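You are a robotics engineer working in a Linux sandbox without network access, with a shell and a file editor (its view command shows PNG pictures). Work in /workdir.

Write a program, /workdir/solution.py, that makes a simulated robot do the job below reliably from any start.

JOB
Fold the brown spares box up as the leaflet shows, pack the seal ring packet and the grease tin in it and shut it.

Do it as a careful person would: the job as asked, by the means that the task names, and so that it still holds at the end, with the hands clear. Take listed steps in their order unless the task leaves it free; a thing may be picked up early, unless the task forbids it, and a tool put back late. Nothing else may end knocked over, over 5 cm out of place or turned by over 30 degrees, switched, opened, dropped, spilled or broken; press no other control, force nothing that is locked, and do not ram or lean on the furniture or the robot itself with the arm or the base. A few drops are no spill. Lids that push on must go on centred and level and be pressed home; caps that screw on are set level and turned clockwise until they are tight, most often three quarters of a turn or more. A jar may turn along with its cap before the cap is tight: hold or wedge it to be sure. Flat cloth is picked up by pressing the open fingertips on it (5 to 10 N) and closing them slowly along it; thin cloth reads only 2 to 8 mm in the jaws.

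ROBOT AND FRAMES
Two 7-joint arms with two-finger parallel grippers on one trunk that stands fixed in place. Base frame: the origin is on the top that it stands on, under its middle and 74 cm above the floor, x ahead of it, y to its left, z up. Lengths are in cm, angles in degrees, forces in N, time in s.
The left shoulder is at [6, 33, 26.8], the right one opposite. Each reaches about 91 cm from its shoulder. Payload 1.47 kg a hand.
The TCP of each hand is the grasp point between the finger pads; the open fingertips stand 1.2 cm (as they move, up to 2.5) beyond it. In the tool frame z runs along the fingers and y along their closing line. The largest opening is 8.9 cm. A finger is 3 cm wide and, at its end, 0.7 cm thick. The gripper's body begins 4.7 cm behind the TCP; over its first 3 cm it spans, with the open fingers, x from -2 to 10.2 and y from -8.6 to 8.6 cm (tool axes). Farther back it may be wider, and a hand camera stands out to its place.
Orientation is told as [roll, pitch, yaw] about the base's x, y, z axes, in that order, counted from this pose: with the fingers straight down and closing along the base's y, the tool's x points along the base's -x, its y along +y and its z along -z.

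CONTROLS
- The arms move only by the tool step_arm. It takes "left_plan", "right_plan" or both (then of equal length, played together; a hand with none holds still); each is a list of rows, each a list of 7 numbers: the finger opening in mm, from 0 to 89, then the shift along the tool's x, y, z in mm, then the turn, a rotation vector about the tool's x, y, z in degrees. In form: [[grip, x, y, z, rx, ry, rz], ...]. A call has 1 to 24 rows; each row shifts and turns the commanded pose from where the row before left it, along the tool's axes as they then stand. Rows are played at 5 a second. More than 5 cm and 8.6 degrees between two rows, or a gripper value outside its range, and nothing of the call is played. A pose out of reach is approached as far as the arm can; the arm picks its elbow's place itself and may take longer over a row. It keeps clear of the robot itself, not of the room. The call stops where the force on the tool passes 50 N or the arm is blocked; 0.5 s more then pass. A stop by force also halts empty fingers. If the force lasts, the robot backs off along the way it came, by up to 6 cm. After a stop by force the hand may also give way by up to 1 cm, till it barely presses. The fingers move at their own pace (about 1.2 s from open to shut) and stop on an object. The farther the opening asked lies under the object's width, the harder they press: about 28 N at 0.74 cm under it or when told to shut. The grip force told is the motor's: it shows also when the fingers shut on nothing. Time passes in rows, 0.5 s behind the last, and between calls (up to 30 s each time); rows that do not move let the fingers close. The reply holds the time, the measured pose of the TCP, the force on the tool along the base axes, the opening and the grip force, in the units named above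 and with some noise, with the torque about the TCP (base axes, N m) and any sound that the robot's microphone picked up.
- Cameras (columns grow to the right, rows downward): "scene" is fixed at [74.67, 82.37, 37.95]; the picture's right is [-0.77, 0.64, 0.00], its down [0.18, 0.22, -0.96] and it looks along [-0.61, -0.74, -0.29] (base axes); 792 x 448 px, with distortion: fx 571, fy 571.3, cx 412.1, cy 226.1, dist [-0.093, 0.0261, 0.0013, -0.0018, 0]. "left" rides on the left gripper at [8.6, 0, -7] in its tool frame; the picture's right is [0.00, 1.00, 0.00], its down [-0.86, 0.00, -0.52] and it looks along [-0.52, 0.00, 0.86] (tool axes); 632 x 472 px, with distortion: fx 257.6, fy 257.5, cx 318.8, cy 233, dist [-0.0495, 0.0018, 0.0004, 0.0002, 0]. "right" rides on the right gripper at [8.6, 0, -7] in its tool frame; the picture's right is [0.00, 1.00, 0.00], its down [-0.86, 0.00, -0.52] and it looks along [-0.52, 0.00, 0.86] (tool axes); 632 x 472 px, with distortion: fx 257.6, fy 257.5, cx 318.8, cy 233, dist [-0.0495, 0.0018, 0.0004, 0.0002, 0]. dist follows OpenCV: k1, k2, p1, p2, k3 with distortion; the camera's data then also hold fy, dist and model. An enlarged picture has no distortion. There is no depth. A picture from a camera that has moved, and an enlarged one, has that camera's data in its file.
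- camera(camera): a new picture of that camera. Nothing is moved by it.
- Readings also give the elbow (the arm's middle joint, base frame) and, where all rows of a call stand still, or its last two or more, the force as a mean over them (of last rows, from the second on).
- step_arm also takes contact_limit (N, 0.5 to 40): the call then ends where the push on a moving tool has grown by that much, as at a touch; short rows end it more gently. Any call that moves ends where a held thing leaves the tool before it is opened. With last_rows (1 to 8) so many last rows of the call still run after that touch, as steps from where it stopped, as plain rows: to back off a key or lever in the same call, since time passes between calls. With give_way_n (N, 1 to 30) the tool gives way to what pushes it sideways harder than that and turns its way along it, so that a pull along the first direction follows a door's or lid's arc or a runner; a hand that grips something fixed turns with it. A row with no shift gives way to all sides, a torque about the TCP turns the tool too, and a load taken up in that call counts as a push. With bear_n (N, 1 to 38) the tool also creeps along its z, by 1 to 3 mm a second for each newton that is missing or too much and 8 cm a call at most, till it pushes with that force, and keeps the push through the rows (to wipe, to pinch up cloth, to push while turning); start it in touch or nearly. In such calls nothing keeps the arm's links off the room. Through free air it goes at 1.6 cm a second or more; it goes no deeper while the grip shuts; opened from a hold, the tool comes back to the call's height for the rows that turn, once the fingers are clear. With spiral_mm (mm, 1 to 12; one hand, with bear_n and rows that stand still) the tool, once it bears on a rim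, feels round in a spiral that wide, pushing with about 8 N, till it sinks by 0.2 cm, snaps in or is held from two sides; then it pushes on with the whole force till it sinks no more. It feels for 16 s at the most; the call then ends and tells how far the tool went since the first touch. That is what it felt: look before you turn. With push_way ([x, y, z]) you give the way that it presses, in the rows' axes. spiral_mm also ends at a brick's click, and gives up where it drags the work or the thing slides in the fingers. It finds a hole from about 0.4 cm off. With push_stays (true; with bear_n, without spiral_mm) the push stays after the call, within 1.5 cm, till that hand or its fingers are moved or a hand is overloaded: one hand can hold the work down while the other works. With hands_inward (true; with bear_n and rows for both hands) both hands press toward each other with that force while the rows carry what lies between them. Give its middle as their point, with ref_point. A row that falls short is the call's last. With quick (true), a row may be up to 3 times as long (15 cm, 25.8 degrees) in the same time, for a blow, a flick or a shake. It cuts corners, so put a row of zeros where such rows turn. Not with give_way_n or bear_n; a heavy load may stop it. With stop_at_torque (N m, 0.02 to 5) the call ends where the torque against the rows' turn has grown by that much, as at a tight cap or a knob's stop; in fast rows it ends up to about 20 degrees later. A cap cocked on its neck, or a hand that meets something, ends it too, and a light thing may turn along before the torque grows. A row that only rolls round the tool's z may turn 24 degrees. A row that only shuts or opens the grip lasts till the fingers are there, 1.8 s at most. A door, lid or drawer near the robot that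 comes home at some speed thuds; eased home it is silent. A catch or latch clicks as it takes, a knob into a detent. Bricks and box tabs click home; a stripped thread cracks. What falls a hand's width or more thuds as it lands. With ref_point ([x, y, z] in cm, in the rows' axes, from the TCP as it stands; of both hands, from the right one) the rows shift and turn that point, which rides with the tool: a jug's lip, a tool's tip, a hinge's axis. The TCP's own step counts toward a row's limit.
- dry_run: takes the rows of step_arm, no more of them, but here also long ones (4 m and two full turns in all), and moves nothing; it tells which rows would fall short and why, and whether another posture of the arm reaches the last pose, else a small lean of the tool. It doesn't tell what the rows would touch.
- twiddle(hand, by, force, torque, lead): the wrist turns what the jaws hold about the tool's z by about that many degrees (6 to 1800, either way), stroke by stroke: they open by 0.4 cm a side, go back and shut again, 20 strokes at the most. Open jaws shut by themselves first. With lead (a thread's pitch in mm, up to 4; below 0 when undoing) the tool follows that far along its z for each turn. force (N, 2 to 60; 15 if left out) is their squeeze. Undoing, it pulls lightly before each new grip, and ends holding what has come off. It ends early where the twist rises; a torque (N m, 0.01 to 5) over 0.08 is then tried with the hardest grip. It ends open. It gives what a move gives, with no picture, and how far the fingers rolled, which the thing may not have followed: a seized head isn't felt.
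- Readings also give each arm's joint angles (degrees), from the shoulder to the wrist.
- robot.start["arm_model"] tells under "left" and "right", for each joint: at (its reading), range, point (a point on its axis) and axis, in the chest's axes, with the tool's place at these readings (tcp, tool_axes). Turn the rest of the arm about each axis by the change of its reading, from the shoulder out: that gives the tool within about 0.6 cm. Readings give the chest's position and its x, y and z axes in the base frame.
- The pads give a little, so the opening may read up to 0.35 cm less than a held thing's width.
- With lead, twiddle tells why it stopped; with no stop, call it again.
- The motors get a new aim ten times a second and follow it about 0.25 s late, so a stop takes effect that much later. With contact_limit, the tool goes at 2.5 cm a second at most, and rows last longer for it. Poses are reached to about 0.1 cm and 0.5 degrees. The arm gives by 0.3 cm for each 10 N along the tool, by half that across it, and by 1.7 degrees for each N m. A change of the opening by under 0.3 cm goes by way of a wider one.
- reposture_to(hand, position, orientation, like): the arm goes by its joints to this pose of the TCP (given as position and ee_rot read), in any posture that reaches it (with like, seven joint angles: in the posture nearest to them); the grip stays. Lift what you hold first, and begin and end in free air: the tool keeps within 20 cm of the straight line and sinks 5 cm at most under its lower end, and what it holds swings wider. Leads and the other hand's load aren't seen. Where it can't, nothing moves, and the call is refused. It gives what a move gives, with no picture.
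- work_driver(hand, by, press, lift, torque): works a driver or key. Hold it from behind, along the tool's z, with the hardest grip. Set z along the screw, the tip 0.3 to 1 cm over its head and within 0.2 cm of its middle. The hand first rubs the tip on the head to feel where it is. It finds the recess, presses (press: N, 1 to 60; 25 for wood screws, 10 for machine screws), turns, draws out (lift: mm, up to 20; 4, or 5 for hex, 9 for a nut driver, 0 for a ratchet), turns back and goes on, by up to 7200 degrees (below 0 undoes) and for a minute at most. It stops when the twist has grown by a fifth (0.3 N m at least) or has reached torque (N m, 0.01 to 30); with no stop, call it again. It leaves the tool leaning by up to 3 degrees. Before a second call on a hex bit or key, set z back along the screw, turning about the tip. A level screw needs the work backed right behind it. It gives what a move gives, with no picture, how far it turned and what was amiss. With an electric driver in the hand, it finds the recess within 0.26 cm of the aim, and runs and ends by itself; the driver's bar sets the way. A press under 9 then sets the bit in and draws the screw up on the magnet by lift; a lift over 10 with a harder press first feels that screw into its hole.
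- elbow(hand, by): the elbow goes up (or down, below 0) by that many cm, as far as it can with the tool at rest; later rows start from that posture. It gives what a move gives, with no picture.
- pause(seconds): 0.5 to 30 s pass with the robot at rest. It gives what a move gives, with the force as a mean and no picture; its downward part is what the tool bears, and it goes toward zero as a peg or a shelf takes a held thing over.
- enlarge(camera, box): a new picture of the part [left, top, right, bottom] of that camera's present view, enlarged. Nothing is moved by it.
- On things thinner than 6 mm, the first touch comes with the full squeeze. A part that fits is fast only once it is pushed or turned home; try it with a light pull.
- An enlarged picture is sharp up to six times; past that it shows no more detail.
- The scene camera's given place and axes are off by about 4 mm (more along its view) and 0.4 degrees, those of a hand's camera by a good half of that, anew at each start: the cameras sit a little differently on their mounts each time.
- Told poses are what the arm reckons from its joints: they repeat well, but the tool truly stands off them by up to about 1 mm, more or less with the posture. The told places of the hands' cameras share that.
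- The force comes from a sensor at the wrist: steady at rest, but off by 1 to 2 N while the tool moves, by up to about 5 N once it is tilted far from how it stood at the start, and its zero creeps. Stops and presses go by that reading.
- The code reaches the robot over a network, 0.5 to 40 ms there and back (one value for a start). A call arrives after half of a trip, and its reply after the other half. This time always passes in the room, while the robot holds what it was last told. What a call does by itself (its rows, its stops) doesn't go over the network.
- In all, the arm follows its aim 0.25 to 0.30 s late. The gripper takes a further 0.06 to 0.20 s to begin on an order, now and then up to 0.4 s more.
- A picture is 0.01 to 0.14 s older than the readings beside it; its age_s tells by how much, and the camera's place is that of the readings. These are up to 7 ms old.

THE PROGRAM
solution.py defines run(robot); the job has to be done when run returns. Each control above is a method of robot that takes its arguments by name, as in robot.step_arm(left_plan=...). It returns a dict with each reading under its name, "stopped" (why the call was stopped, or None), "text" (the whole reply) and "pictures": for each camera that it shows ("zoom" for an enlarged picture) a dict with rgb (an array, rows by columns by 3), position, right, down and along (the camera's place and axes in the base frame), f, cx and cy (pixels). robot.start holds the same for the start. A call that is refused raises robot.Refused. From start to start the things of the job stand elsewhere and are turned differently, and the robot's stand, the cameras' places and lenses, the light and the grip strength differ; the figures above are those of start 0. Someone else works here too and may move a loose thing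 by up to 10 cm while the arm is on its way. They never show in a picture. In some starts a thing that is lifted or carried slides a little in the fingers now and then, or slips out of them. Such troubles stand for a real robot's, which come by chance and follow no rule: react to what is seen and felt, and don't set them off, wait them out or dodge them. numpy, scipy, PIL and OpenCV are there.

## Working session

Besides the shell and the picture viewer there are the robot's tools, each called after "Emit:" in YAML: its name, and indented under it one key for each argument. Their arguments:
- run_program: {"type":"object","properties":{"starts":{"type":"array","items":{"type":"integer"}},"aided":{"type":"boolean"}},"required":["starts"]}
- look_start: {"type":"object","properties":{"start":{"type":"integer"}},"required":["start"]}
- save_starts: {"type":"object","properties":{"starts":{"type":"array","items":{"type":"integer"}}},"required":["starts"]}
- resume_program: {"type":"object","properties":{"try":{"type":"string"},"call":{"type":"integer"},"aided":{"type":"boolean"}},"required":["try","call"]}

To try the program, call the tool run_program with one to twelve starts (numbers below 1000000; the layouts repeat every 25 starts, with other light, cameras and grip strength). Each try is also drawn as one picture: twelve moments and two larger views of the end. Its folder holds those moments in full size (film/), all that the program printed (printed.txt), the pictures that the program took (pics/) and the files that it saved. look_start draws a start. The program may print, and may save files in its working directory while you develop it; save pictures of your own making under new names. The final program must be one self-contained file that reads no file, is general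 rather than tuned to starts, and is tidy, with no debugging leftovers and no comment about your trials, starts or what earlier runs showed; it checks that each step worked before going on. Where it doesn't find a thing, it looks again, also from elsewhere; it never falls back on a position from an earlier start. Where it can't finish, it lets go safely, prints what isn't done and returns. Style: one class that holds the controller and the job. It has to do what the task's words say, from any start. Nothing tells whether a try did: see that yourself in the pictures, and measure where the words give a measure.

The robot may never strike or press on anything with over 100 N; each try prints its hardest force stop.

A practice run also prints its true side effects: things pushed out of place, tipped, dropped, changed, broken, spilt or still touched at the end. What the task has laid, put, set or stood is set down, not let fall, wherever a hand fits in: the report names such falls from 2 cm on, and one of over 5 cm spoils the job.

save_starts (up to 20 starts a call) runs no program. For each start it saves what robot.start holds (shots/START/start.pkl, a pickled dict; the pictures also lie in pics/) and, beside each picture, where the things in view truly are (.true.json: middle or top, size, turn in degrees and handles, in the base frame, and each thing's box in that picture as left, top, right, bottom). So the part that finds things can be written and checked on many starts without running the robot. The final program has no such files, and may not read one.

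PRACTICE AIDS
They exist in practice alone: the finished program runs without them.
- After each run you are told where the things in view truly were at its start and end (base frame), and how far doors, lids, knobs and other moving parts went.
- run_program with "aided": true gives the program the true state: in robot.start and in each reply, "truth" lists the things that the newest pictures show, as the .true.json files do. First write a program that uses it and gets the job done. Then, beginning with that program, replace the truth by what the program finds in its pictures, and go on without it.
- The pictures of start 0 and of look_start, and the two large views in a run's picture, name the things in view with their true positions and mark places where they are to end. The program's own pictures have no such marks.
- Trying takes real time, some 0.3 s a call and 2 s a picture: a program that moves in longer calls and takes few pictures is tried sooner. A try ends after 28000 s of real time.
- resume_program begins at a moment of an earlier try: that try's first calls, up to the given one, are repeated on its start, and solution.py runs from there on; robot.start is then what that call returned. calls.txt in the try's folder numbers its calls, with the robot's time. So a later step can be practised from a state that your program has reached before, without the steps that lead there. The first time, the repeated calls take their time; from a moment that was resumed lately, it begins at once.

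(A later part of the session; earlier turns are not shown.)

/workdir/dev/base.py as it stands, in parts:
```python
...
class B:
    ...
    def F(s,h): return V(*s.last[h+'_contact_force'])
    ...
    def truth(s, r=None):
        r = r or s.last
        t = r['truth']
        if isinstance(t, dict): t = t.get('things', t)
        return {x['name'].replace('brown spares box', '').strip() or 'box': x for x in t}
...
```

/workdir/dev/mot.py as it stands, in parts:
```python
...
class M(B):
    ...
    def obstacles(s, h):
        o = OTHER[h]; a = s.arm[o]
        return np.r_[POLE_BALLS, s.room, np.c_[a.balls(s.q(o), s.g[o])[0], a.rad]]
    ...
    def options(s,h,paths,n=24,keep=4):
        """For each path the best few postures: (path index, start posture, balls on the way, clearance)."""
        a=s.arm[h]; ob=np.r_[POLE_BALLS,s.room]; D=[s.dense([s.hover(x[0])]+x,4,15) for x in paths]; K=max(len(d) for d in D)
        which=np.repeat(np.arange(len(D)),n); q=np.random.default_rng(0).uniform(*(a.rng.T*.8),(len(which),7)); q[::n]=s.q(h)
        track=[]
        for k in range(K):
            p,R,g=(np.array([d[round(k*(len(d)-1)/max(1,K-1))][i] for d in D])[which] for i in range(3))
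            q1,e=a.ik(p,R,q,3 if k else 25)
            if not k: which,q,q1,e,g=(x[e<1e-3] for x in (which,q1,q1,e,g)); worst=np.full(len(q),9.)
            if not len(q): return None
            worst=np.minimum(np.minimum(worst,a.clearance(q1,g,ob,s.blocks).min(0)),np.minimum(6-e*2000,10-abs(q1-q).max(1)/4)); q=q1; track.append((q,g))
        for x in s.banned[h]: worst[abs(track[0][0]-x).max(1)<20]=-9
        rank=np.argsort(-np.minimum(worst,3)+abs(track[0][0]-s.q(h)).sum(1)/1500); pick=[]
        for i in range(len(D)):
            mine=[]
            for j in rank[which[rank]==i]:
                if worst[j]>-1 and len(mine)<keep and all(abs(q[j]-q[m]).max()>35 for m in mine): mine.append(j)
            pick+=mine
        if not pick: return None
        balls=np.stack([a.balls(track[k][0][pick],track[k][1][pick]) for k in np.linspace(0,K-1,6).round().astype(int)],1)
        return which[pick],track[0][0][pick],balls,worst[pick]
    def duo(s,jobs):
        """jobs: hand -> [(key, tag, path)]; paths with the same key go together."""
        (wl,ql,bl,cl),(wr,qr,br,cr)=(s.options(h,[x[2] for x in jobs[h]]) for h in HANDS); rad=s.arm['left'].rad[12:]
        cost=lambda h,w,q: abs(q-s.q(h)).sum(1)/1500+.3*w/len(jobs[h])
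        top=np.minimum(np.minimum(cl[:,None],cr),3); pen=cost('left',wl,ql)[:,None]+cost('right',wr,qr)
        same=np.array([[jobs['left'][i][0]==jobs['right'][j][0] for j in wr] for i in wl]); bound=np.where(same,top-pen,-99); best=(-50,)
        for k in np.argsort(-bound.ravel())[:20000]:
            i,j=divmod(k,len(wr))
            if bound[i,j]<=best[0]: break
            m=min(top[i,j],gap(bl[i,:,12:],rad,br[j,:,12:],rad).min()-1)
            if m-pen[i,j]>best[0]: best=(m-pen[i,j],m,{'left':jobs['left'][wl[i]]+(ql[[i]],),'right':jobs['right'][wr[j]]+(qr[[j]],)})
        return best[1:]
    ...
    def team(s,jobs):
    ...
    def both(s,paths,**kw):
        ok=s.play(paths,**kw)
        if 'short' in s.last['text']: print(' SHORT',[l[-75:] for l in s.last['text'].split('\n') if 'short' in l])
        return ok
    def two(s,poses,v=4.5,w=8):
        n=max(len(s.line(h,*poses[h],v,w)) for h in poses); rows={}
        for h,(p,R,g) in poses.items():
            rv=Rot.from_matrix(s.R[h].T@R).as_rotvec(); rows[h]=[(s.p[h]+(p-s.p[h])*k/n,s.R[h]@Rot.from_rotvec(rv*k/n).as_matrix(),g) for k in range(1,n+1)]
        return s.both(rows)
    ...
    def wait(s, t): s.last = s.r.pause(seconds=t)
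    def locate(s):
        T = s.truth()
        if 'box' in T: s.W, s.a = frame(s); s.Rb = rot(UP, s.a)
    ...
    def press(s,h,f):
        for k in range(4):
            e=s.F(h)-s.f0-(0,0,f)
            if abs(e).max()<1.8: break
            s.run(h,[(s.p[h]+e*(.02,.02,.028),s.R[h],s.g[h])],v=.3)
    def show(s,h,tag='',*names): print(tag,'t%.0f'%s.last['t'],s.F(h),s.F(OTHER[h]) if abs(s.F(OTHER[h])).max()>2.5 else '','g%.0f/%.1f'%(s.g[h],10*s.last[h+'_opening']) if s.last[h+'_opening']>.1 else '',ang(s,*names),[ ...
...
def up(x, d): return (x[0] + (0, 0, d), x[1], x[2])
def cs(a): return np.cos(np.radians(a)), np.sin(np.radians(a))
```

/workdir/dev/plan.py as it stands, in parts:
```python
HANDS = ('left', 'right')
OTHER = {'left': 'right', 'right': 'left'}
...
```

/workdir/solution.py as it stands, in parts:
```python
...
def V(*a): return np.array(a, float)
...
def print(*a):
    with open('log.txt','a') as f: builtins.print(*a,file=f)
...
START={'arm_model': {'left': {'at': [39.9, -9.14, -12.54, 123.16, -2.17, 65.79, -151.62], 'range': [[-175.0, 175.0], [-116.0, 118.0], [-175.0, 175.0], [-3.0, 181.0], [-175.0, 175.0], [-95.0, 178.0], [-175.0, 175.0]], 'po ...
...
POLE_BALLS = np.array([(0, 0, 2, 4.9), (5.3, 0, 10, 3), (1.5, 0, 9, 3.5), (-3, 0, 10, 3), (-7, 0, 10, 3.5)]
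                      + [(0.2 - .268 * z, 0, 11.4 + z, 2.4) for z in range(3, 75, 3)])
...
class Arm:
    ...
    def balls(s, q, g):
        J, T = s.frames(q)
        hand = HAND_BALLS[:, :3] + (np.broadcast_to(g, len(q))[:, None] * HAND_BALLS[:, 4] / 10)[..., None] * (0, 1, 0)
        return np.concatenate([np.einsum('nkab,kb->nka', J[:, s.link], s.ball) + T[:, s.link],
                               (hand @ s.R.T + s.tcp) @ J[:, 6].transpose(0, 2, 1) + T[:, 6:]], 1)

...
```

Emit:
run_program:
  starts: [10]
  aided: true

```text
start 10: the program ran to its end; ended at 28 s after 19 calls; force stops 0; side effects: none; picture: runs/033_start10/film.png
truly, at the start (base frame, cm): brown spares box middle [23.7, 7.5, 0.2], turned 1.0 degrees; seal ring packet middle [24.5, -26.1, 0.9], turned 120.0 degrees; brown spares box inside top [23.7, 7.7, 0.3], turned 1.0 degrees; grease tin middle [11.6, -23.1, 0.9], turned -118.0 degrees; brown spares box right side middle [35.6, 7.7, 0.2], turned to 0.0 degrees (shut 90.0, open 0.0); brown spares box right front ear middle [35.7, -4.6, 0.2], turned to -0.0 degrees (shut 90.0, open 0.0); brown spares box right back ear middle [35.4, 19.9, 0.2], turned to 0.0 degrees (shut 90.0, open 0.0); brown spares box front wall middle [23.9, -4.8, 0.2], turned to -0.0 degrees (shut 90.0, open 0.0); brown spares box back wall middle [23.6, 19.9, 0.2], turned to -0.0 degrees (shut 90.0, open 0.0); brown spares box wall top middle [23.9, -7.8, 0.2], turned to -0.0 degrees (shut 90.0, open 0.0); brown spares box inner wall middle [24.0, -10.7, 0.2], turned to -0.0 degrees (shut 90.0, open 0.0); brown spares box right lid wing middle [34.2, 32.1, 0.2], turned to 0.0 degrees (shut 90.0, open 0.0); brown spares box lid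 middle [23.5, 31.7, 0.2], turned to 0.0 degrees (shut 90.0, open 0.0); brown spares box left side middle [11.9, 7.4, 0.2], turned to 0.0 degrees (shut 90.0, open 0.0); brown spares box left front ear middle [12.1, -4.9, 0.2], turned to -0.0 degrees (shut 90.0, open 0.0); brown spares box left back ear middle [11.8, 19.6, 0.2], turned to 0.0 degrees (shut 90.0, open 0.0)
truly, at the end (base frame, cm): brown spares box middle [20.0, 7.7, 0.2], turned -1.0 degrees; seal ring packet middle [24.5, -26.1, 0.9], turned 120.0 degrees; brown spares box inside top [20.0, 7.9, 0.3], turned -1.0 degrees; grease tin middle [11.6, -23.1, 0.9], turned -118.0 degrees; brown spares box right back ear middle [31.6, 19.9, 1.3], turned to -0.0 degrees (shut 90.0, open 0.0); brown spares box left back ear middle [8.4, 20.1, 0.9], turned to 0.0 degrees (shut 90.0, open 0.0); brown spares box left side middle [8.3, 7.8, 0.9], turned to 16.0 degrees (shut 90.0, open 0.0); brown spares box right side middle [31.5, 7.6, 1.3], turned to 26.2 degrees (shut 90.0, open 0.0); brown spares box back wall middle [20.1, 20.1, 0.2], turned to -0.0 degrees (shut 90.0, open 0.0); brown spares box right lid wing middle [31.0, 32.1, 0.2], turned to 0.0 degrees (shut 90.0, open 0.0); brown spares box left lid wing middle [9.4, 32.3, 0.2], turned to 0.2 degrees (shut 90.0, open 0.0); brown spares box left front ear middle [8.2, -4.4, 0.9], turned to -0.0 degrees (shut 90.0, open 0.0); brown spares box lid middle [20.2, 31.9, 0.2], turned to 0.0 degrees (shut 90.0, open 0.0); brown spares box right front ear middle [31.4, -4.6, 1.3], turned to -0.0 degrees (shut 90.0, open 0.0); brown spares box front wall middle [19.9, -4.6, 0.2], turned to 0.0 degrees (shut 90.0, open 0.0); brown spares box wall top middle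 [19.8, -7.6, 0.2], turned to -0.0 degrees (shut 90.0, open 0.0)
truly, parts that move: brown spares box right side turns from 90 (shut) to 0 (open) degrees: 0 at the start, 0 to 48.4 on the way, 26.2 at the end; brown spares box right front ear turns from 90 (shut) to 0 (open) degrees: -0 at the start, -0 to -0 on the way, -0 at the end; brown spares box right back ear turns from 90 (shut) to 0 (open) degrees: 0 at the start, 0 to 0 on the way, -0 at the end; brown spares box front wall turns from 90 (shut) to 0 (open) degrees: -0 at the start, -0 to 0.2 on the way, 0 at the end; brown spares box back wall turns from 90 (shut) to 0 (open) degrees: -0 at the start, -1.8 to 0.1 on the way, -0 at the end; brown spares box wall top turns from 90 (shut) to 0 (open) degrees: -0 at the start, -0 to -0 on the way, -0 at the end; brown spares box inner wall turns from 90 (shut) to 0 (open) degrees: -0 at the start, -0 to -0 on the way, -0 at the end; brown spares box right lid wing turns from 90 (shut) to 0 (open) degrees: 0 at the start, 0 to 0 on the way, 0 at the end
```

```bash
cd /workdir; bash dev/l
```

```text
team 1.6 [((7.5, 1), (1, 7.5, 0, 15)), ((7.5, 1), (-1, 7.5, 180, -15))] 1s
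down t15 [-0.1  0.1  0. ] [ 0.2 -3.5  7.5]   [23.7, 7.5, 0.2] 1.0 t0 
in5.1 t16 [2.  0.2 0.1] [-4.1 -1.5  7. ]   [23.6, 7.5, 0.2] 1.0 t0 
in4.6 t17 [10.9  0.2 -0.4] [-9.7 -1.2  7.4]   [23.6, 7.5, 0.2] 1.0 t0 
in4.1 t18 [19.7  0.5 -0.2] [-17.3  -1.5   8.3]   [23.6, 7.5, 0.3] 1.0 t1 
th5 t19 [17.2  0.5  0.1] [-17.9  -0.3  -0.5]  RS=0 [23.5, 7.4, 0.6] 1.0 t2 
th10 t20 [17.7  0.5  0.1] [-18.1  -0.2  -0.8]  BW=-1 RS=0 [23.5, 7.4, 0.9] 1.0 t2 
th15 t21 [19.6  1.   0.3] [-20.   -0.2  -0.9]  BW=-2 LS=1 RS=0 [23.5, 7.4, 1.3] 1.0 t2 
th20 t22 [20.7  1.   0.3] [-21.3  -0.4  -1. ]  BW=-2 LS=2 L=-1 RS=0 [23.5, 7.4, 1.5] 1.0 t2 
th25 t23 [23.4  0.8  0.7] [-23.5  -0.5  -1.4]  BW=-2 LS=5 L=-1 RS=1 [23.4, 7.4, 1.7] 1.0 t3 
th30 t24 [16.8  0.8  3.5] [-18.5  -0.8   1. ]  LS=20 RS=30 [23.6, 7.5, 0.2] 1.0 t0 
th40 t26 [15.9  1.4  6.3] [-19.7  -1.6   4.5]  LS=29 RS=39 [23.6, 7.5, 0.2] 1.0 t0 
th50 t27 [15.2  0.3  9.8] [-20.   -2.8   9.1]  LS=38 RS=48 [23.7, 7.5, 0.2] 1.0 t0 
th60 t28 [-0.2  0.2  0.1]   LS=16 RS=26 [20.0, 7.7, 0.2] -1.0 t0 
```

```bash
cd /workdir
cat > dev/fold.py <<'E'
def begin(robot):
    b=M(robot); b.Fh,b.Kh='right','left'
    if 'box' not in b.truth(): b.wait(.5)
    b.locate(); return b
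def sides(b,hinge=9.15,L=5.21,vs=(0,4,-4,7.5,-7.5),over=160):
    def P(s,v,yaw,tv,u,z,t=0): return b.P(s*(hinge+u),v,z,yaw,tu=-s*t,tv=tv,pt=(-1.5*s*(1 if yaw==0 else -1),0,0))
    b.locate()
    jobs={h:[((v,s*m),(s,v,yaw,tv),[P(s,v,yaw,tv,*x) for x in ((L+.6,0,6),(0,4),(-3,2.5))]) for tv in (0,15,-15) for v in vs for s in (1,-1) for yaw in (0,180)] for h,m in zip(HANDS,(1,-1))}
    plan=b.team(jobs); o={h:plan[h][1] for h in HANDS}
    def go(u,z,t=0,v=4.5): return b.two({h:P(*o[h],u,z,t) for h in HANDS},v)
    def force(): return np.mean([(b.F(h)-f0[h])@b.Rb[:,0]*o[h][0] for h in HANDS])
    go(L+.7,.6,6); f0={h:b.F(h) for h in HANDS}
    for z,t,N,a0,a1 in ((-.1,6,25,0,42),(.15,0,19,12,60)):
        go(L+.7,z,t,.5); u=L-.3; go(u,z,t,.3)
        for k in range(6):
            if force()>N-1.5 or u<2: break
            u-=(N-force())/21; go(u,z,t,.3)
        b.show('left','in%.1f'%u); e=u/cs(a0)[0]
        for part in np.array_split(np.linspace(a0,a1,13)[1:],2):
            b.both({h:[P(*o[h],e*cs(a)[0],z+e*(cs(a)[1]-cs(a0)[1]),t) for a in part] for h in HANDS}); b.show('left','arc')
        if not a0: go(L+.7,3,t,.6); b.show('left','rest')
    go(.1,2,0,.4); b.show('left','up'); go(.15,.3)
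    for h in HANDS:
        def A(th):
            c,n=cs(th); return P(*o[h],3.9*c+.15*n,.15+3.9*n)
        b.run(h,[A(t) for t in np.linspace(90,over,9)]); b.show(h,'over'); b.wait(5)
        b.run(h,[A(t) for t in np.linspace(over,80,6)]+[P(*o[h],.8,.3),P(*o[h],.2,.3)]); b.show(h,'done')
    go(1,.5); go(1,7)
def holds(b,h,spots):
    e=-1 if h==b.Fh else 1; far=1 if b.Fh=='right' else -1
    return [(OTHER[h],(u,v,tu,tv,yaw),[b.P(far*u,e*v,.3,yaw,tu=far*tu,tv=e*tv)]) for u,v,tu,tv in spots for yaw in (e*90,90-far*90)]
def pressdown(b,h,pose,f):
    b.run(h,[up(pose,.5)]); b.f0=b.F(h); b.run(h,[up(pose,-.1)],v=.3); b.press(h,f); b.holder=h
def ear(b,s,e,over=140):
    def make(yaw):
        def E(th):
            c,n=cs(th); r=4.3; a,d=np.abs(cs(s*e*th-yaw)); o=1.5*a+1.0*d; z=1.4
            return b.P(s*(9.25-r*n+o*c),e*(9.3+r*c+o*n),z,yaw,tu=s*np.interp(th,[0,60,150],[6,5,0]))
        return [E(t) for t in np.linspace(-35,over,13)]
    b.locate(); spots=[(0,5,0,10),(2,5,15,10),(2,0,25,0),(-2,5,0,0)]
    plan=b.team({h:[(h,y,make(y)[::3]) for y in range(0,360,45)]+holds(b,h,spots) for h in HANDS}); h=plan['left'][0]
    pressdown(b,OTHER[h],plan[OTHER[h]][2][0],13)
    arc=make(plan[h][1]); b.run(h,arc[:1])
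    for k in (1,7): b.run(h,arc[k:k+6]); b.show(h,'ear')
    b.wait(3); b.run(h,arc[:5:-1]+[up(arc[6],7)]); b.show(h,'done')
E
cat > dev/e5.py <<'E'
def run(robot):
    b=begin(robot)
    sides(b)
    if b.truth()['right side']['now']<70: return
    for s,e in ((-1,1),(1,1),(1,-1),(-1,-1)): ear(b,s,e)
E
bash dev/mk dev/fold.py dev/e5.py
```

```text
(no output)
```

Emit:
run_program:
  starts: [10]
  aided: true

```text
start 10: the program ran to its end; ended at 160 s after 100 calls; force stops 0; side effects: spares is still touched; picture: runs/034_start10/film.png
truly, at the start (base frame, cm): brown spares box middle [23.7, 7.5, 0.2], turned 1.0 degrees; seal ring packet middle [24.5, -26.1, 0.9], turned 120.0 degrees; brown spares box inside top [23.7, 7.7, 0.3], turned 1.0 degrees; grease tin middle [11.6, -23.1, 0.9], turned -118.0 degrees; brown spares box right side middle [35.6, 7.7, 0.2], turned to 0.0 degrees (shut 90.0, open 0.0); brown spares box right front ear middle [35.7, -4.6, 0.2], turned to -0.0 degrees (shut 90.0, open 0.0); brown spares box right back ear middle [35.4, 19.9, 0.2], turned to 0.0 degrees (shut 90.0, open 0.0); brown spares box front wall middle [23.9, -4.8, 0.2], turned to -0.0 degrees (shut 90.0, open 0.0); brown spares box back wall middle [23.6, 19.9, 0.2], turned to -0.0 degrees (shut 90.0, open 0.0); brown spares box wall top middle [23.9, -7.8, 0.2], turned to -0.0 degrees (shut 90.0, open 0.0); brown spares box inner wall middle [24.0, -10.7, 0.2], turned to -0.0 degrees (shut 90.0, open 0.0); brown spares box right lid wing middle [34.2, 32.1, 0.2], turned to 0.0 degrees (shut 90.0, open 0.0); brown spares box lid middle [23.5, 31.7, 0.2], turned to 0.0 degrees (shut 90.0, open 0.0); brown spares box left side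 middle [11.9, 7.4, 0.2], turned to 0.0 degrees (shut 90.0, open 0.0); brown spares box left front ear middle [12.1, -4.9, 0.2], turned to -0.0 degrees (shut 90.0, open 0.0); brown spares box left back ear middle [11.8, 19.6, 0.2], turned to 0.0 degrees (shut 90.0, open 0.0)
truly, at the end (base frame, cm): brown spares box middle [28.0, 8.1, 0.2], turned -3.0 degrees; seal ring packet middle [24.5, -26.1, 0.9], turned 120.0 degrees; brown spares box inside top [28.1, 8.2, 0.3], turned -3.0 degrees; grease tin middle [11.6, -23.1, 0.9], turned -118.0 degrees; brown spares box back wall middle [28.8, 20.4, 0.2], turned to 0.1 degrees (shut 90.0, open 0.0); brown spares box right back ear middle [35.5, 17.5, 3.3], turned to 79.2 degrees (shut 90.0, open 0.0); brown spares box right side middle [37.7, 7.5, 2.8], turned to 78.6 degrees (shut 90.0, open 0.0); brown spares box left front ear middle [15.6, -3.5, 0.6], turned to -0.7 degrees (shut 90.0, open 0.0); brown spares box front wall middle [27.3, -4.2, 0.2], turned to 0.2 degrees (shut 90.0, open 0.0); brown spares box wall top middle [27.1, -7.2, 0.2], turned to -0.0 degrees (shut 90.0, open 0.0); brown spares box left side middle [16.3, 8.8, 0.7], turned to 11.4 degrees (shut 90.0, open 0.0); brown spares box left back ear middle [17.1, 21.0, 0.7], turned to -0.4 degrees (shut 90.0, open 0.0); brown spares box inner wall middle [26.9, -10.2, 0.2], turned to -0.0 degrees (shut 90.0, open 0.0); brown spares box right front ear middle [34.3, -1.6, 3.3], turned to 91.3 degrees (shut 90.0, open 0.0); brown spares box lid middle [29.5, 32.1, 0.2], turned to -0.0 degrees (shut 90.0, open 0.0); brown spares box left lid wing middle [18.8, 33.2, 0.2], turned to 0.1 degrees (shut 90.0, open 0.0)
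truly, parts that move: brown spares box right side turns from 90 (shut) to 0 (open) degrees: 0 at the start, 0 to 146.5 on the way, 78.6 at the end; brown spares box right front ear turns from 90 (shut) to 0 (open) degrees: -0 at the start, -30.1 to 160.1 on the way, 91.3 at the end; brown spares box right back ear turns from 90 (shut) to 0 (open) degrees: 0 at the start, -30.2 to 139.9 on the way, 79.2 at the end; brown spares box front wall turns from 90 (shut) to 0 (open) degrees: -0 at the start, -0.2 to 0.2 on the way, 0.2 at the end; brown spares box back wall turns from 90 (shut) to 0 (open) degrees: -0 at the start, -0.4 to 0.2 on the way, 0.1 at the end; brown spares box wall top turns from 90 (shut) to 0 (open) degrees: -0 at the start, -0 to -0 on the way, -0 at the end; brown spares box inner wall turns from 90 (shut) to 0 (open) degrees: -0 at the start, -0 to -0 on the way, -0 at the end; brown spares box right lid wing turns from 90 (shut) to 0 (open) degrees: 0 at the start, 0 to 0.2 on the way, 0.2 at the end
```

```bash
cd /workdir; bash dev/l
```

```text
team 2.7 [((4, 1), (1, 4, 0, -15)), ((4, 1), (-1, 4, 180, 15))] 1s
 refused right [ -80.69  -50.5   154.18   73.21 -157.03  -77.36   69.26] [139.5 -25.3 -96.4 133.4 -46.8  61.4  75.3] True it found no way there; nothing moved
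 refused right [ -80.69  -50.5   154.18   73.21 -157.03  -77.36   69.26] [139.5 -25.3 -96.5 133.4 -46.8  61.4  75.3] True it found no way there; nothing moved
team 1.8 [((4, 1), (1, 4, 0, 15)), ((4, 1), (-1, 4, 180, 0))] 1s
in3.5 t29 [23.   1.1  0.2] [-24.6   0.    5.2]  RS=5 [23.7, 7.6, 0.2] 1.0 t0 
arc t30 [24.1  2.1  3.2] [-25.1  -0.3   1.2]  LS=11 RS=21 [23.8, 7.5, 0.2] 1.0 t0 
arc t32 [23.6  2.3 11. ] [-27.8  -2.    7.7]  LS=27 RS=37 [23.8, 7.6, 0.2] 1.0 t0 
rest t34 [-0.3  0.2 -0.2]   LS=10 RS=15 [23.6, 7.4, 0.2] 1.0 t0 
in3.8 t40 [18.1  0.3  4.4] [-19.5  -1.8   2.5]  LS=10 RS=21 [23.8, 7.5, 0.2] 1.0 t0 
arc t42 [15.6  0.5  6. ] [-19.4  -0.6   4.4]  LS=28 RS=40 [23.9, 7.5, 0.2] 1.0 t0 
arc t44 [ 6.6  0.3 -0.2] [-6.9 -0.2 -0.2]  LS=26 RS=92 [26.0, 7.6, 0.7] 1.0 t2 
up t45 [12.1  0.9  4. ] [-14.8  -1.5   4.9]  LS=33 RBE=-2 RFE=-2 RS=138 [27.0, 7.6, 0.2] 1.0 t0 
over t48 [ 6.2  9.4 38.8] [-2.6  0.5  0.5]  LS=13 RBE=-16 RFE=-16 RS=146 [28.6, 7.7, 0.1] 2.0 t0 
done t56 [ 0.2 -0.8  2.4]   LS=13 RBE=-30 RFE=-30 RS=89 [28.8, 7.7, 0.2] 2.0 t0 
over t58 [-0.1  0.1  0.6] [ 0.5 -0.4  2.7]  LS=13 RBE=-30 RFE=-30 RS=89 [28.8, 7.7, 0.2] 2.0 t0 
done t66 [-0.2 -0.1  0.1] [ 0.5 -0.5  2.6]  LS=13 RBE=-30 RFE=-30 RS=89 [28.8, 7.7, 0.2] 2.0 t0 
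team 2.5 [('right', (2, 0, 25, 0, 0)), ('right', 90)] 1s
ear t83 [ 0.  -0.3  0.3] [-2.6  0.9 17.8]  LBE=-1 LS=12 RBE=-30 RFE=-30 RS=89 [28.9, 7.6, 0.2] 2.0 t0 
ear t85 [ 0.  -0.3  0.5] [-2.3  0.8 17.9]  LBE=-1 LS=12 RBE=-30 RFE=-30 RS=89 [28.9, 7.6, 0.2] 2.0 t0 
done t91 [-0.1 -0.4  0.1] [-2.4  0.7 18.5]  LBE=-1 LS=12 RBE=-30 RFE=-30 RS=89 [28.9, 7.6, 0.2] 2.0 t0 
team 3.0 [('left', 0), ('left', (0, 5, 0, 10, 0))] 1s
ear t107 [0.2 1.1 0. ] [-2.3 -2.  12.7]  LS=12 RBE=52 RFE=-30 RS=90 [28.9, 7.7, 0.2] 2.0 t0 
ear t109 [-1.   0.5 -0.2] [-2.2 -1.7 12.7]  LS=12 RBE=140 RFE=-30 RS=87 [28.9, 7.7, 0.2] 2.0 t0 
done t115 [0.  0.3 0.1] [-1.8 -1.6 12.4]  LS=12 RBE=79 RFE=-30 RS=80 [28.9, 7.7, 0.2] 2.0 t0 
team 2.5 [('right', (-2, 5, 0, 0, 0)), ('right', 0)] 1s
ear t129 [0.5 0.2 0.1] [-3.7  3.  13.9]  LS=12 RBE=79 RFE=33 RS=85 [28.0, 8.1, 0.2] -4.0 t0 
ear t130 [-0.8 -0.8  0.2] [-3.3  3.  14.1]  LS=12 RBE=79 RFE=160 RS=83 [28.0, 8.1, 0.2] -3.0 t0 
done t136 [-0.2  0.1  0.3] [-2.8  2.8 14.2]  LS=12 RBE=79 RFE=91 RS=79 [28.0, 8.1, 0.2] -3.0 t0 
team 1.0 [('right', (0, 5, 0, 10, 0)), ('right', 225)] 1s
ear t152 [ 0.3 -0.4  0.3] [-0.7  0.1 11.1]  LFE=-1 LS=11 RBE=79 RFE=91 RS=79 [28.0, 8.1, 0.2] -3.0 t0 
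ear t154 [ 0.1 -0.3  0.3] [-1.1  0.3 12.7]  LFE=-1 LS=11 RBE=79 RFE=91 RS=79 [28.0, 8.1, 0.2] -3.0 t0 
done t160 [ 0.2 -0.4  0.4] [-0.8  0.5 12.4]  LFE=-1 LS=11 RBE=79 RFE=91 RS=79 [28.0, 8.1, 0.2] -3.0 t0 
```

```bash
cd /workdir; python3 - <<'E'
s=open('dev/fold.py').read()
a=s.index("    for z,t,N,a0,a1"); b=s.index("def holds")
s=s[:a]+'''    go(L+.7,-.1,6,.5); u=L-1; go(u,-.1,6,.3)
    for k in range(6):
        if force()>22.5 or u<2.6: break
        u-=(24-force())/16; go(u,-.1,6,.3)
    b.show('left','in%.1f'%u)
    b.both({h:[P(*o[h],(u+a/110)*cs(a)[0],-.1+(u+a/110)*cs(a)[1],6) for a in np.linspace(4,46,12)] for h in HANDS}); b.show('left','arc')
    go(L+.9,3,0,.6); b.show('left','rest'); go(L+.9,.1); go(L-.2,.1,0,.4)
    for h in HANDS:
        b.run(h,[P(*o[h],L*cs(a)[0]-np.interp(a,[20,50,90],[1.2,.8,-.1]),max(.1,L*cs(a)[1]-1.2)) for a in np.linspace(14,90,14)]+[P(*o[h],.15,.1)],v=.6); b.show(h,'up')
    for h in HANDS:
        def A(th):
            c,n=cs(th); return P(*o[h],3.9*c+.15*n-.3*n,.15+3.9*n)
        b.run(h,[A(t) for t in np.linspace(90,over,9)]); b.show(h,'over')
        if h=='left':
            for t in (1,2,4,8,16): b.wait(t); b.show(h,'w')
        else:
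            for t in range(3): b.run(h,[A(t) for t in np.linspace(over,60,6)]); b.show(h,'back'); b.run(h,[A(t) for t in np.linspace(60,over,6)]); b.show(h,'over')
        b.run(h,[A(t) for t in np.linspace(over,60,6)]); b.show(h,'done'); b.run(h,[P(*o[h],1.8,.1),P(*o[h],.2,.1)])
    go(2,.5); go(2,7); b.show(h,'end')
'''+s[b:]
s=s.replace("over=160","over=130")
open('dev/fold.py','w').write(s)
E
cat > dev/e5.py <<'E'
def run(robot):
    b=begin(robot)
    sides(b)
E
bash dev/mk dev/fold.py dev/e5.py
cat > /tmp/t.py <<'E'
import sys; sys.path.insert(0,'/workdir')
from solution import *
import builtins; print=builtins.print
A={h:Arm(START,h) for h in HANDS}
r=A['right'].balls(V(-80.69,-50.5,154.18,73.21,-157.03,-77.36,69.26)[None],0)[0]; l=A['left'].balls(V(139.5,-25.3,-96.4,133.4,-46.8,61.4,75.3)[None],0)[0]; rad=A['left'].rad
d=np.linalg.norm(r[:,None]-l,axis=2)-rad[:,None]-rad
for k in np.argsort(d.ravel())[:6]: i,j=divmod(k,40); print(i,j,r[i],l[j],d[i,j].round(1))
d=np.linalg.norm(r[:,None]-POLE_BALLS[:,:3],axis=2)-rad[:,None]-POLE_BALLS[:,3]
for k in np.argsort(d.min(1))[:4]: print(k,r[k],d[k].min().round(1),d[k].argmin())
E
python3 /tmp/t.py
```

```text
23 4 [ 6.61 27.26 31.61] [ 6.03 33.01 26.8 ] -3.3
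24 4 [14.14 24.57 31.54] [ 6.03 33.01 26.8 ] 1.3
23 5 [ 6.61 27.26 31.61] [ 2.78 36.81 26.8 ] 2.4
23 10 [ 6.61 27.26 31.61] [10.15 36.53 38.28] 3.0
23 3 [ 6.61 27.26 31.61] [ 6.03 33.01 21.  ] 3.3
25 4 [13.98 21.07 32.51] [ 6.03 33.01 26.8 ] 4.4
13 [ 4.13 -7.44 41.73] 4.4 13
19 [ 5.27  5.07 43.32] 5.2 14
34 [ 8.1  10.18 16.13] 7.2 1
36 [ 7.41 11.86  9.71] 7.8 1
```

Emit:
run_program:
  starts: [10]
  aided: true

```text
start 10: the program ran to its end; ended at 102 s after 41 calls; force stops 0; side effects: spares left dust is still touched; spares right side is still touched; spares left side is still touched; picture: runs/035_start10/film.png
truly, at the start (base frame, cm): brown spares box middle [23.7, 7.5, 0.2], turned 1.0 degrees; seal ring packet middle [24.5, -26.1, 0.9], turned 120.0 degrees; brown spares box inside top [23.7, 7.7, 0.3], turned 1.0 degrees; grease tin middle [11.6, -23.1, 0.9], turned -118.0 degrees; brown spares box right side middle [35.6, 7.7, 0.2], turned to 0.0 degrees (shut 90.0, open 0.0); brown spares box right front ear middle [35.7, -4.6, 0.2], turned to -0.0 degrees (shut 90.0, open 0.0); brown spares box right back ear middle [35.4, 19.9, 0.2], turned to 0.0 degrees (shut 90.0, open 0.0); brown spares box front wall middle [23.9, -4.8, 0.2], turned to -0.0 degrees (shut 90.0, open 0.0); brown spares box back wall middle [23.6, 19.9, 0.2], turned to -0.0 degrees (shut 90.0, open 0.0); brown spares box wall top middle [23.9, -7.8, 0.2], turned to -0.0 degrees (shut 90.0, open 0.0); brown spares box inner wall middle [24.0, -10.7, 0.2], turned to -0.0 degrees (shut 90.0, open 0.0); brown spares box right lid wing middle [34.2, 32.1, 0.2], turned to 0.0 degrees (shut 90.0, open 0.0); brown spares box lid middle [23.5, 31.7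, 0.2], turned to 0.0 degrees (shut 90.0, open 0.0); brown spares box left side middle [11.9, 7.4, 0.2], turned to 0.0 degrees (shut 90.0, open 0.0); brown spares box left front ear middle [12.1, -4.9, 0.2], turned to -0.0 degrees (shut 90.0, open 0.0); brown spares box left back ear middle [11.8, 19.6, 0.2], turned to 0.0 degrees (shut 90.0, open 0.0)
truly, at the end (base frame, cm): brown spares box middle [23.2, 7.1, 7.1], turned 2.0 degrees; seal ring packet middle [24.5, -26.1, 0.9], turned 120.0 degrees; brown spares box inside top [23.1, 7.3, 7.2], turned 2.0 degrees; grease tin middle [11.6, -23.1, 0.9], turned -118.0 degrees; brown spares box left side middle [13.3, 7.3, 9.5], turned to 76.1 degrees (shut 90.0, open 0.0); brown spares box right side middle [33.5, 7.8, 9.5], turned to 61.6 degrees (shut 90.0, open 0.0); brown spares box right back ear middle [33.2, 19.9, 7.6], turned to -0.0 degrees (shut 90.0, open 0.0); brown spares box left back ear middle [13.0, 19.4, 7.5], turned to -0.7 degrees (shut 90.0, open 0.0); brown spares box back wall middle [22.8, 19.3, 5.1], turned to -1.6 degrees (shut 90.0, open 0.0); brown spares box left front ear middle [13.6, -4.8, 11.4], turned to -0.1 degrees (shut 90.0, open 0.0); brown spares box right front ear middle [33.8, -4.3, 11.4], turned to -0.0 degrees (shut 90.0, open 0.0); brown spares box right lid wing middle [33.3, 31.5, 2.9], turned to 1.4 degrees (shut 90.0, open 0.0); brown spares box front wall middle [23.5, -5.0, 9.0], turned to 0.1 degrees (shut 90.0, open 0.0); brown spares box left lid wing middle [11.7, 30.9, 2.6], turned to -0.1 degrees (shut 90.0, open 0.0); brown spares box wall top middle [23.5, -8.0, 9.5], turned to 0.2 degrees (shut 90.0, open 0.0); brown spares box lid middle [22.5, 30.9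, 2.8], turned to -0.3 degrees (shut 90.0, open 0.0)
truly, parts that move: brown spares box right side turns from 90 (shut) to 0 (open) degrees: 0 at the start, 0 to 98.9 on the way, 61.6 at the end; brown spares box right front ear turns from 90 (shut) to 0 (open) degrees: -0 at the start, -0 to -0 on the way, -0 at the end; brown spares box right back ear turns from 90 (shut) to 0 (open) degrees: 0 at the start, 0 to 0 on the way, -0 at the end; brown spares box front wall turns from 90 (shut) to 0 (open) degrees: -0 at the start, -0 to 0.4 on the way, 0.1 at the end; brown spares box back wall turns from 90 (shut) to 0 (open) degrees: -0 at the start, -1.6 to 1.9 on the way, -1.6 at the end; brown spares box wall top turns from 90 (shut) to 0 (open) degrees: -0 at the start, -0 to 0.2 on the way, 0.2 at the end; brown spares box inner wall turns from 90 (shut) to 0 (open) degrees: -0 at the start, -0 to -0 on the way, -0 at the end; brown spares box right lid wing turns from 90 (shut) to 0 (open) degrees: 0 at the start, 0 to 1.7 on the way, 1.4 at the end
```

```bash
cd /workdir; bash dev/l
```

```text
team 2.7 [((4, 1), (1, 4, 0, -15)), ((4, 1), (-1, 4, 180, 15))] 1s
 refused right [ -80.69  -50.5   154.18   73.21 -157.03  -77.36   69.26] [139.3 -25.2 -96.4 133.6 -46.8  61.1  75.1] True it found no way there; nothing moved
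 refused right [ -80.69  -50.5   154.18   73.21 -157.03  -77.36   69.26] [139.3 -25.2 -96.4 133.6 -46.8  61.1  75.1] True it found no way there; nothing moved
team 1.8 [((4, 1), (1, 4, 0, 15)), ((4, 1), (-1, 4, 180, 0))] 1s
in3.7 t29 [22.   0.6  0.4] [-23.3  -1.3   5.4]  RS=4 [23.7, 7.6, 0.2] 1.0 t0 
arc t32 [17.3  3.   9. ] [-20.1  -2.7   7.3]  LS=34 RS=42 [23.9, 7.6, 0.2] 1.0 t0 
rest t34 [-0.3  0.  -0.2]   LS=12 RS=17 [22.7, 7.6, 0.2] 0.0 t0 
up t40 [3.9 0.1 2. ] [-3.5  0.   0.8]  LS=13 RS=88 [23.7, 7.7, 0.2] 1.0 t0 
up t46 [-4.4 -0.2  2.9] [ 3.6  0.4 -0.4]  LS=90 RS=87 [23.6, 7.8, 0.2] 1.0 t0 
over t48 [19.4  0.3  3.3] [-17.2  -1.1   3.6]  BW=2 LBE=-1 LLW=3 LS=103 L=2 RS=82 [22.4, 7.7, 1.9] 0.0 t11 
w t49 [19.2  0.5  3. ] [-17.5  -0.8   3.6]  BW=2 LBE=-1 LLW=3 LS=103 L=2 RS=82 [22.4, 7.7, 1.9] 0.0 t11 
w t52 [19.2  0.5  2.8] [-17.7  -1.3   3.9]  BW=2 LBE=-1 LLW=3 LS=103 L=2 RS=82 [22.3, 7.7, 1.9] 0.0 t11 
w t56 [18.7  0.8  2.8] [-17.7  -0.1   2.6]  BW=2 LBE=-1 LLW=3 LS=103 L=2 RS=82 [22.3, 7.7, 1.9] 0.0 t11 
w t65 [18.7  0.5  2.9] [-18.2  -0.8   3.8]  BW=2 LBE=-1 LLW=3 LS=103 L=2 RS=82 [22.3, 7.7, 1.9] 0.0 t11 
w t82 [18.7  0.6  2.6] [-18.4  -0.8   4.1]  BW=2 LBE=-1 LLW=3 LS=103 L=2 RS=82 [22.3, 7.7, 1.9] 0.0 t11 
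done t83 [ 1.3  0.1 -0.2]   BW=1 LBE=-1 LLW=2 LS=85 L=1 RS=70 [24.8, 7.8, 2.0] 1.0 t11 
over t87 [-18.   -0.4   1.6] [17.5  0.8 -2.4]  BW=-1 LBE=-1 LLW=-2 LS=101 RLW=2 RS=99 [25.0, 7.9, 1.4] 1.0 t6 
back t88 [-1.2 -0.1  0. ]   BW=-1 LBE=-1 LLW=-2 LS=82 L=-1 RLW=2 RS=78 [22.2, 7.8, 1.5] 1.0 t6 
over t90 [-14.5  -0.3   1.6] [14.3  0.9 -1.7]  BW=-1 LBE=-1 LLW=-2 LS=118 RLW=2 RS=98 [24.8, 7.9, 1.2] 1.0 t5 
back t92 [-0.9  0.1  0.7]   LBE=-1 LS=84 RLW=1 RS=75 [22.6, 7.7, 0.3] 1.0 t1 
over t94 [-4.2 -0.2  1. ] [ 4.3  0.5 -0.8]  LBE=-1 LS=128 RLW=1 RS=91 [24.0, 7.8, 0.2] 1.0 t0 
back t96 [-0.8  0.  -0.1]   LBE=-1 LS=86 RLW=1 RS=73 [22.4, 7.7, 0.3] 1.0 t1 
over t97 [-3.9 -0.6  1.1] [ 4.   0.4 -0.3]  LBE=-1 LS=128 RLW=1 RS=91 [24.0, 7.8, 0.2] 1.0 t0 
done t99 [-1.3  0.   0.4]   LBE=-1 LS=87 RLW=1 RS=73 [22.4, 7.7, 0.3] 1.0 t1 
end t102 [-0.7  0.  -0.3]   BW=-2 LBE=-1 LS=76 RLW=1 RS=62 [23.2, 7.1, 7.1] 2.0 t9 
```

```bash
cd /workdir; sed -i "s/rad=s.arm\['left'\].rad\[12:\]/rad=s.arm['left'].rad/; s/gap(bl\[i,:,12:\],rad,br\[j,:,12:\],rad)/gap(bl[i],rad,br[j],rad)/" dev/mot.py
python3 - <<'E'
s=open('dev/mot.py').read()
s=s.replace("a=s.arm[h]; ob=np.r_[POLE_BALLS,s.room]; D=","a=s.arm[h]; ob=s.obstacles(h)[:len(POLE_BALLS)+len(s.room)+5]; D=")
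open('dev/mot.py','w').write(s)
s=open('dev/fold.py').read()
a=s.index("    for h in HANDS:\n        def A(th)"); b=s.index("def holds")
s=s[:a]+'''    go(L,.3,0,1); go(L,5); b.show(h,'end')
def overfold(b,s,over=130,hinge=9.15,vs=(4,-4,0,7,-7),holder=None,waits=(6,)):
    def make(v,yaw,tv):
        def P(u,z): return b.P(s*(hinge+u),v,z,yaw,tv=tv,pt=(-1.5*s*(1 if yaw==0 else -1),0,0))
        return [P(5.3,1.5),P(3,2),P(1.2,3.3)]+[P(3.9*cs(a)[0]-.15*cs(a)[1],.15+3.9*cs(a)[1]) for a in np.linspace(90,over,7)]
    b.locate(); spots=[(0,3,0,10),(0,5,0,10),(0,3,15,10),(2,3,25,0),(0,3,0,20)]
    plan=b.team({h:[(h,o,make(*o)[::3]) for o in [(v,y,tv) for tv in (0,15,-15) for v in vs for y in (0,180)]]+(holder or holds)(b,h,spots) for h in HANDS}); h=plan['left'][0]
    pressdown(b,OTHER[h],plan[OTHER[h]][2][0],17)
    arc=make(*plan[h][1]); b.run(h,arc[:1]); b.run(h,arc[1:],v=.8); b.show(h,'over')
    for t in waits: b.wait(t); b.show(h,'w')
    b.run(h,arc[:1:-1]+[up(arc[2],4)]); b.show(h,'done')
'''+s[b:]
s=s.replace(",over=130):\n    def P(s,v","):\n    def P(s,v")
open('dev/fold.py','w').write(s)
E
cat > dev/e5.py <<'E'
def run(robot):
    b=begin(robot)
    sides(b)
    overfold(b,1,130,waits=(1,2,4,8,16)); overfold(b,-1,130,waits=(30,30))
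    for s,e in ((-1,1),(1,1),(1,-1),(-1,-1)): ear(b,s,e)
E
bash dev/mk dev/fold.py dev/e5.py
```

```text
(no output)
```

Emit:
run_program:
  starts: [10]
  aided: true

```text
start 10: the program ran to its end; ended at 261 s after 109 calls; force stops 0; side effects: spares is still touched; picture: runs/036_start10/film.png
truly, at the start (base frame, cm): brown spares box middle [23.7, 7.5, 0.2], turned 1.0 degrees; seal ring packet middle [24.5, -26.1, 0.9], turned 120.0 degrees; brown spares box inside top [23.7, 7.7, 0.3], turned 1.0 degrees; grease tin middle [11.6, -23.1, 0.9], turned -118.0 degrees; brown spares box right side middle [35.6, 7.7, 0.2], turned to 0.0 degrees (shut 90.0, open 0.0); brown spares box right front ear middle [35.7, -4.6, 0.2], turned to -0.0 degrees (shut 90.0, open 0.0); brown spares box right back ear middle [35.4, 19.9, 0.2], turned to 0.0 degrees (shut 90.0, open 0.0); brown spares box front wall middle [23.9, -4.8, 0.2], turned to -0.0 degrees (shut 90.0, open 0.0); brown spares box back wall middle [23.6, 19.9, 0.2], turned to -0.0 degrees (shut 90.0, open 0.0); brown spares box wall top middle [23.9, -7.8, 0.2], turned to -0.0 degrees (shut 90.0, open 0.0); brown spares box inner wall middle [24.0, -10.7, 0.2], turned to -0.0 degrees (shut 90.0, open 0.0); brown spares box right lid wing middle [34.2, 32.1, 0.2], turned to 0.0 degrees (shut 90.0, open 0.0); brown spares box lid middle [23.5, 31.7, 0.2], turned to 0.0 degrees (shut 90.0, open 0.0); brown spares box left side middle [11.9, 7.4, 0.2], turned to 0.0 degrees (shut 90.0, open 0.0); brown spares box left front ear middle [12.1, -4.9, 0.2], turned to -0.0 degrees (shut 90.0, open 0.0); brown spares box left back ear middle [11.8, 19.6, 0.2], turned to 0.0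 degrees (shut 90.0, open 0.0)
truly, at the end (base frame, cm): brown spares box middle [23.9, 7.6, 0.2], turned 0.0 degrees; seal ring packet middle [24.5, -26.1, 0.9], turned 120.0 degrees; brown spares box inside top [23.9, 7.8, 0.3], turned 0.0 degrees; grease tin middle [11.6, -23.1, 0.9], turned -118.0 degrees; brown spares box back wall middle [23.8, 20.0, 0.2], turned to 0.1 degrees (shut 90.0, open 0.0); brown spares box left front ear middle [16.9, -2.4, 3.5], turned to 77.4 degrees (shut 90.0, open 0.0); brown spares box left back ear middle [16.7, 17.5, 3.5], turned to 78.4 degrees (shut 90.0, open 0.0); brown spares box right back ear middle [31.0, 17.6, 3.5], turned to 78.1 degrees (shut 90.0, open 0.0); brown spares box left side middle [14.0, 7.6, 2.7], turned to 74.1 degrees (shut 90.0, open 0.0); brown spares box right side middle [33.8, 7.7, 2.7], turned to 73.1 degrees (shut 90.0, open 0.0); brown spares box front wall middle [24.0, -4.7, 0.2], turned to 0.0 degrees (shut 90.0, open 0.0); brown spares box wall top middle [24.0, -7.7, 0.2], turned to -0.0 degrees (shut 90.0, open 0.0); brown spares box inner wall middle [24.0, -10.6, 0.2], turned to -0.0 degrees (shut 90.0, open 0.0); brown spares box right front ear middle [31.2, -2.2, 3.5], turned to 77.9 degrees (shut 90.0, open 0.0); brown spares box lid middle [23.7, 31.8, 0.2], turned to -0.1 degrees (shut 90.0, open 0.0); brown spares box left lid wing middle [12.9, 32.0, 0.2], turned to 0.2 degrees (shut 90.0, open 0.0)
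truly, parts that move: brown spares box right side turns from 90 (shut) to 0 (open) degrees: 0 at the start, 0 to 128.1 on the way, 73.1 at the end; brown spares box right front ear turns from 90 (shut) to 0 (open) degrees: -0 at the start, -0 to 137.4 on the way, 77.9 at the end; brown spares box right back ear turns from 90 (shut) to 0 (open) degrees: 0 at the start, 0 to 137.6 on the way, 78.1 at the end; brown spares box front wall turns from 90 (shut) to 0 (open) degrees: -0 at the start, -0 to 0.1 on the way, 0 at the end; brown spares box back wall turns from 90 (shut) to 0 (open) degrees: -0 at the start, -0.3 to 0.1 on the way, 0.1 at the end; brown spares box wall top turns from 90 (shut) to 0 (open) degrees: -0 at the start, -0 to -0 on the way, -0 at the end; brown spares box inner wall turns from 90 (shut) to 0 (open) degrees: -0 at the start, -0 to -0 on the way, -0 at the end; brown spares box right lid wing turns from 90 (shut) to 0 (open) degrees: 0 at the start, 0 to 0 on the way, 0 at the end
```

```bash
cd /workdir; bash dev/l
```

```text
team 1.8 [((4, 1), (1, 4, 0, -15)), ((4, 1), (-1, 4, 180, 0))] 1s
in3.7 t21 [23.8  0.6  0.1] [-23.8  -1.4   5.4]  RS=4 [23.6, 7.6, 0.2] 1.0 t0 
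arc t24 [18.   2.6  8.8] [-21.1  -2.7   7.9]  LS=34 RS=42 [23.7, 7.5, 0.2] 1.0 t0 
rest t25 [-0.2  0.1 -0.3]   LS=12 RS=16 [22.8, 7.6, 0.2] 0.0 t0 
up t32 [ 4.3 -0.3  1.5] [-3.6  0.2  1. ]  LS=13 RS=87 [23.7, 7.7, 0.2] 1.0 t0 
up t37 [-4.   0.4  2.7] [ 3.9  0.1 -0.5]  LS=90 RS=88 [23.6, 7.8, 0.2] 0.0 t0 
end t40 [0. 0. 0.]   LS=45 RS=51 [23.9, 7.8, 0.2] 0.0 t0 
team 3.0 [('left', (7, 0, 0)), ('left', (0, 3, 0, 10, -90))] 2s
over t56 [2.9 0.7 2.9] [-1.  -0.3 16.5]  LS=45 RS=127 [23.7, 7.8, 0.2] 1.0 t0 
w t58 [2.9 0.5 2.5] [-1.2 -0.2 16.6]  LS=45 RS=128 [23.7, 7.8, 0.2] 1.0 t0 
w t60 [2.9 0.1 2.3] [-1.2 -0.2 16.4]  LS=45 RS=128 [23.7, 7.8, 0.2] 1.0 t0 
w t65 [2.8 0.4 2.5] [-1.2 -0.2 16.4]  LS=45 RS=128 [23.7, 7.8, 0.2] 1.0 t0 
w t73 [2.4 0.5 2.3] [-1.4 -0.2 16.6]  LS=45 RS=128 [23.7, 7.8, 0.2] 1.0 t0 
w t90 [2.5 0.4 2.5] [-1.5 -0.2 16.4]  LS=45 RS=128 [23.7, 7.8, 0.2] 1.0 t0 
done t92 [ 0.2  0.6 -0.6] [-1.2 -0.6 17.1]  LS=45 RS=76 [23.7, 7.8, 0.2] 1.0 t0 
team 2.7 [('right', (2, 3, 25, 0, 0)), ('right', (7, 180, 0))] 2s
over t109 [-4.8 -0.9  1.5] [-2.7  2.7 21.6]  LS=130 RS=76 [23.8, 7.7, 0.2] 1.0 t0 
w t139 [-2.9 -0.5  1.2] [-0.7  2.1 20.5]  LS=130 RS=76 [23.9, 7.7, 0.2] 1.0 t0 
w t170 [-1.6 -1.   3. ] [-0.2  1.5 20.3]  LS=130 RS=76 [23.9, 7.7, 0.2] 1.0 t0 
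done t172 [-0.3 -0.3  0.3] [ 0.   1.6 20.3]  LS=78 RS=76 [23.9, 7.7, 0.2] 1.0 t0 
team 1.2 [('right', (2, 0, 25, 0, 0)), ('right', 180)] 2s
ear t186 [-0.3  0.5  0.5] [-1.3  0.5 15.9]  LBE=51 LS=85 RS=76 [23.9, 7.7, 0.2] 1.0 t0 
ear t188 [0.8 0.  0.8] [-0.9  0.5 15.8]  LBE=139 LS=80 RS=76 [23.9, 7.7, 0.2] 1.0 t0 
done t194 [ 0.2 -0.5  0.6] [-0.8  0.4 15.7]  LBE=78 LS=74 RS=76 [23.9, 7.7, 0.2] 1.0 t0 
team 2.3 [('left', 90), ('left', (0, 5, 0, 10, 0))] 1s
ear t214 [ 0.6  0.4 -0.1] [-1.4 -0.8 11.9]  LBE=78 LS=74 RBE=52 RS=85 [23.9, 7.7, 0.2] 1.0 t0 
ear t216 [-0.7  0.  -0.1] [-1.3 -0.6 11.8]  LBE=78 LS=74 RBE=138 RS=77 [23.9, 7.7, 0.2] 1.0 t0 
done t222 [-0.1  0.  -0.4] [-0.9 -0.8 11.8]  LBE=78 LS=74 RBE=78 RS=76 [23.9, 7.7, 0.2] 1.0 t0 
team 2.4 [('right', (0, 5, 0, 10, 90)), ('right', 0)] 1s
ear t235 [ 0.7 -0.6 -0.1] [-1.2  1.7 12.1]  LBE=78 LS=74 RBE=78 RFE=52 RS=86 [23.9, 7.6, 0.2] 0.0 t0 
ear t237 [-0.6 -0.4  0.8] [-1.5  1.1 12.3]  LBE=78 LS=74 RBE=78 RFE=137 RS=79 [23.9, 7.6, 0.2] 0.0 t0 
done t243 [-0.1  0.2  0.2] [-1.1  1.5  9.9]  LBE=78 LS=74 RBE=78 RFE=78 RS=73 [23.9, 7.6, 0.2] 0.0 t0 
team -0.6 [('right', (0, 5, 0, 10, 90)), ('right', 0)] 1s
ear t253 [-0.5 -1.4 -0.1] [-1.   1.9 13. ]  LBE=78 LFE=50 LS=86 RBE=78 RFE=78 RS=73 [23.9, 7.6, 0.2] 0.0 t0 
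ear t255 [ 0.2 -0.7  0.4] [-1.1  1.9 12.9]  LBE=78 LFE=137 LS=81 RBE=78 RFE=78 RS=73 [23.9, 7.6, 0.2] 0.0 t0 
done t261 [ 0.3 -0.8  0.4] [-0.6  1.8 12.9]  LBE=78 LFE=77 LS=74 RBE=78 RFE=78 RS=73 [23.9, 7.6, 0.2] 0.0 t0 
```

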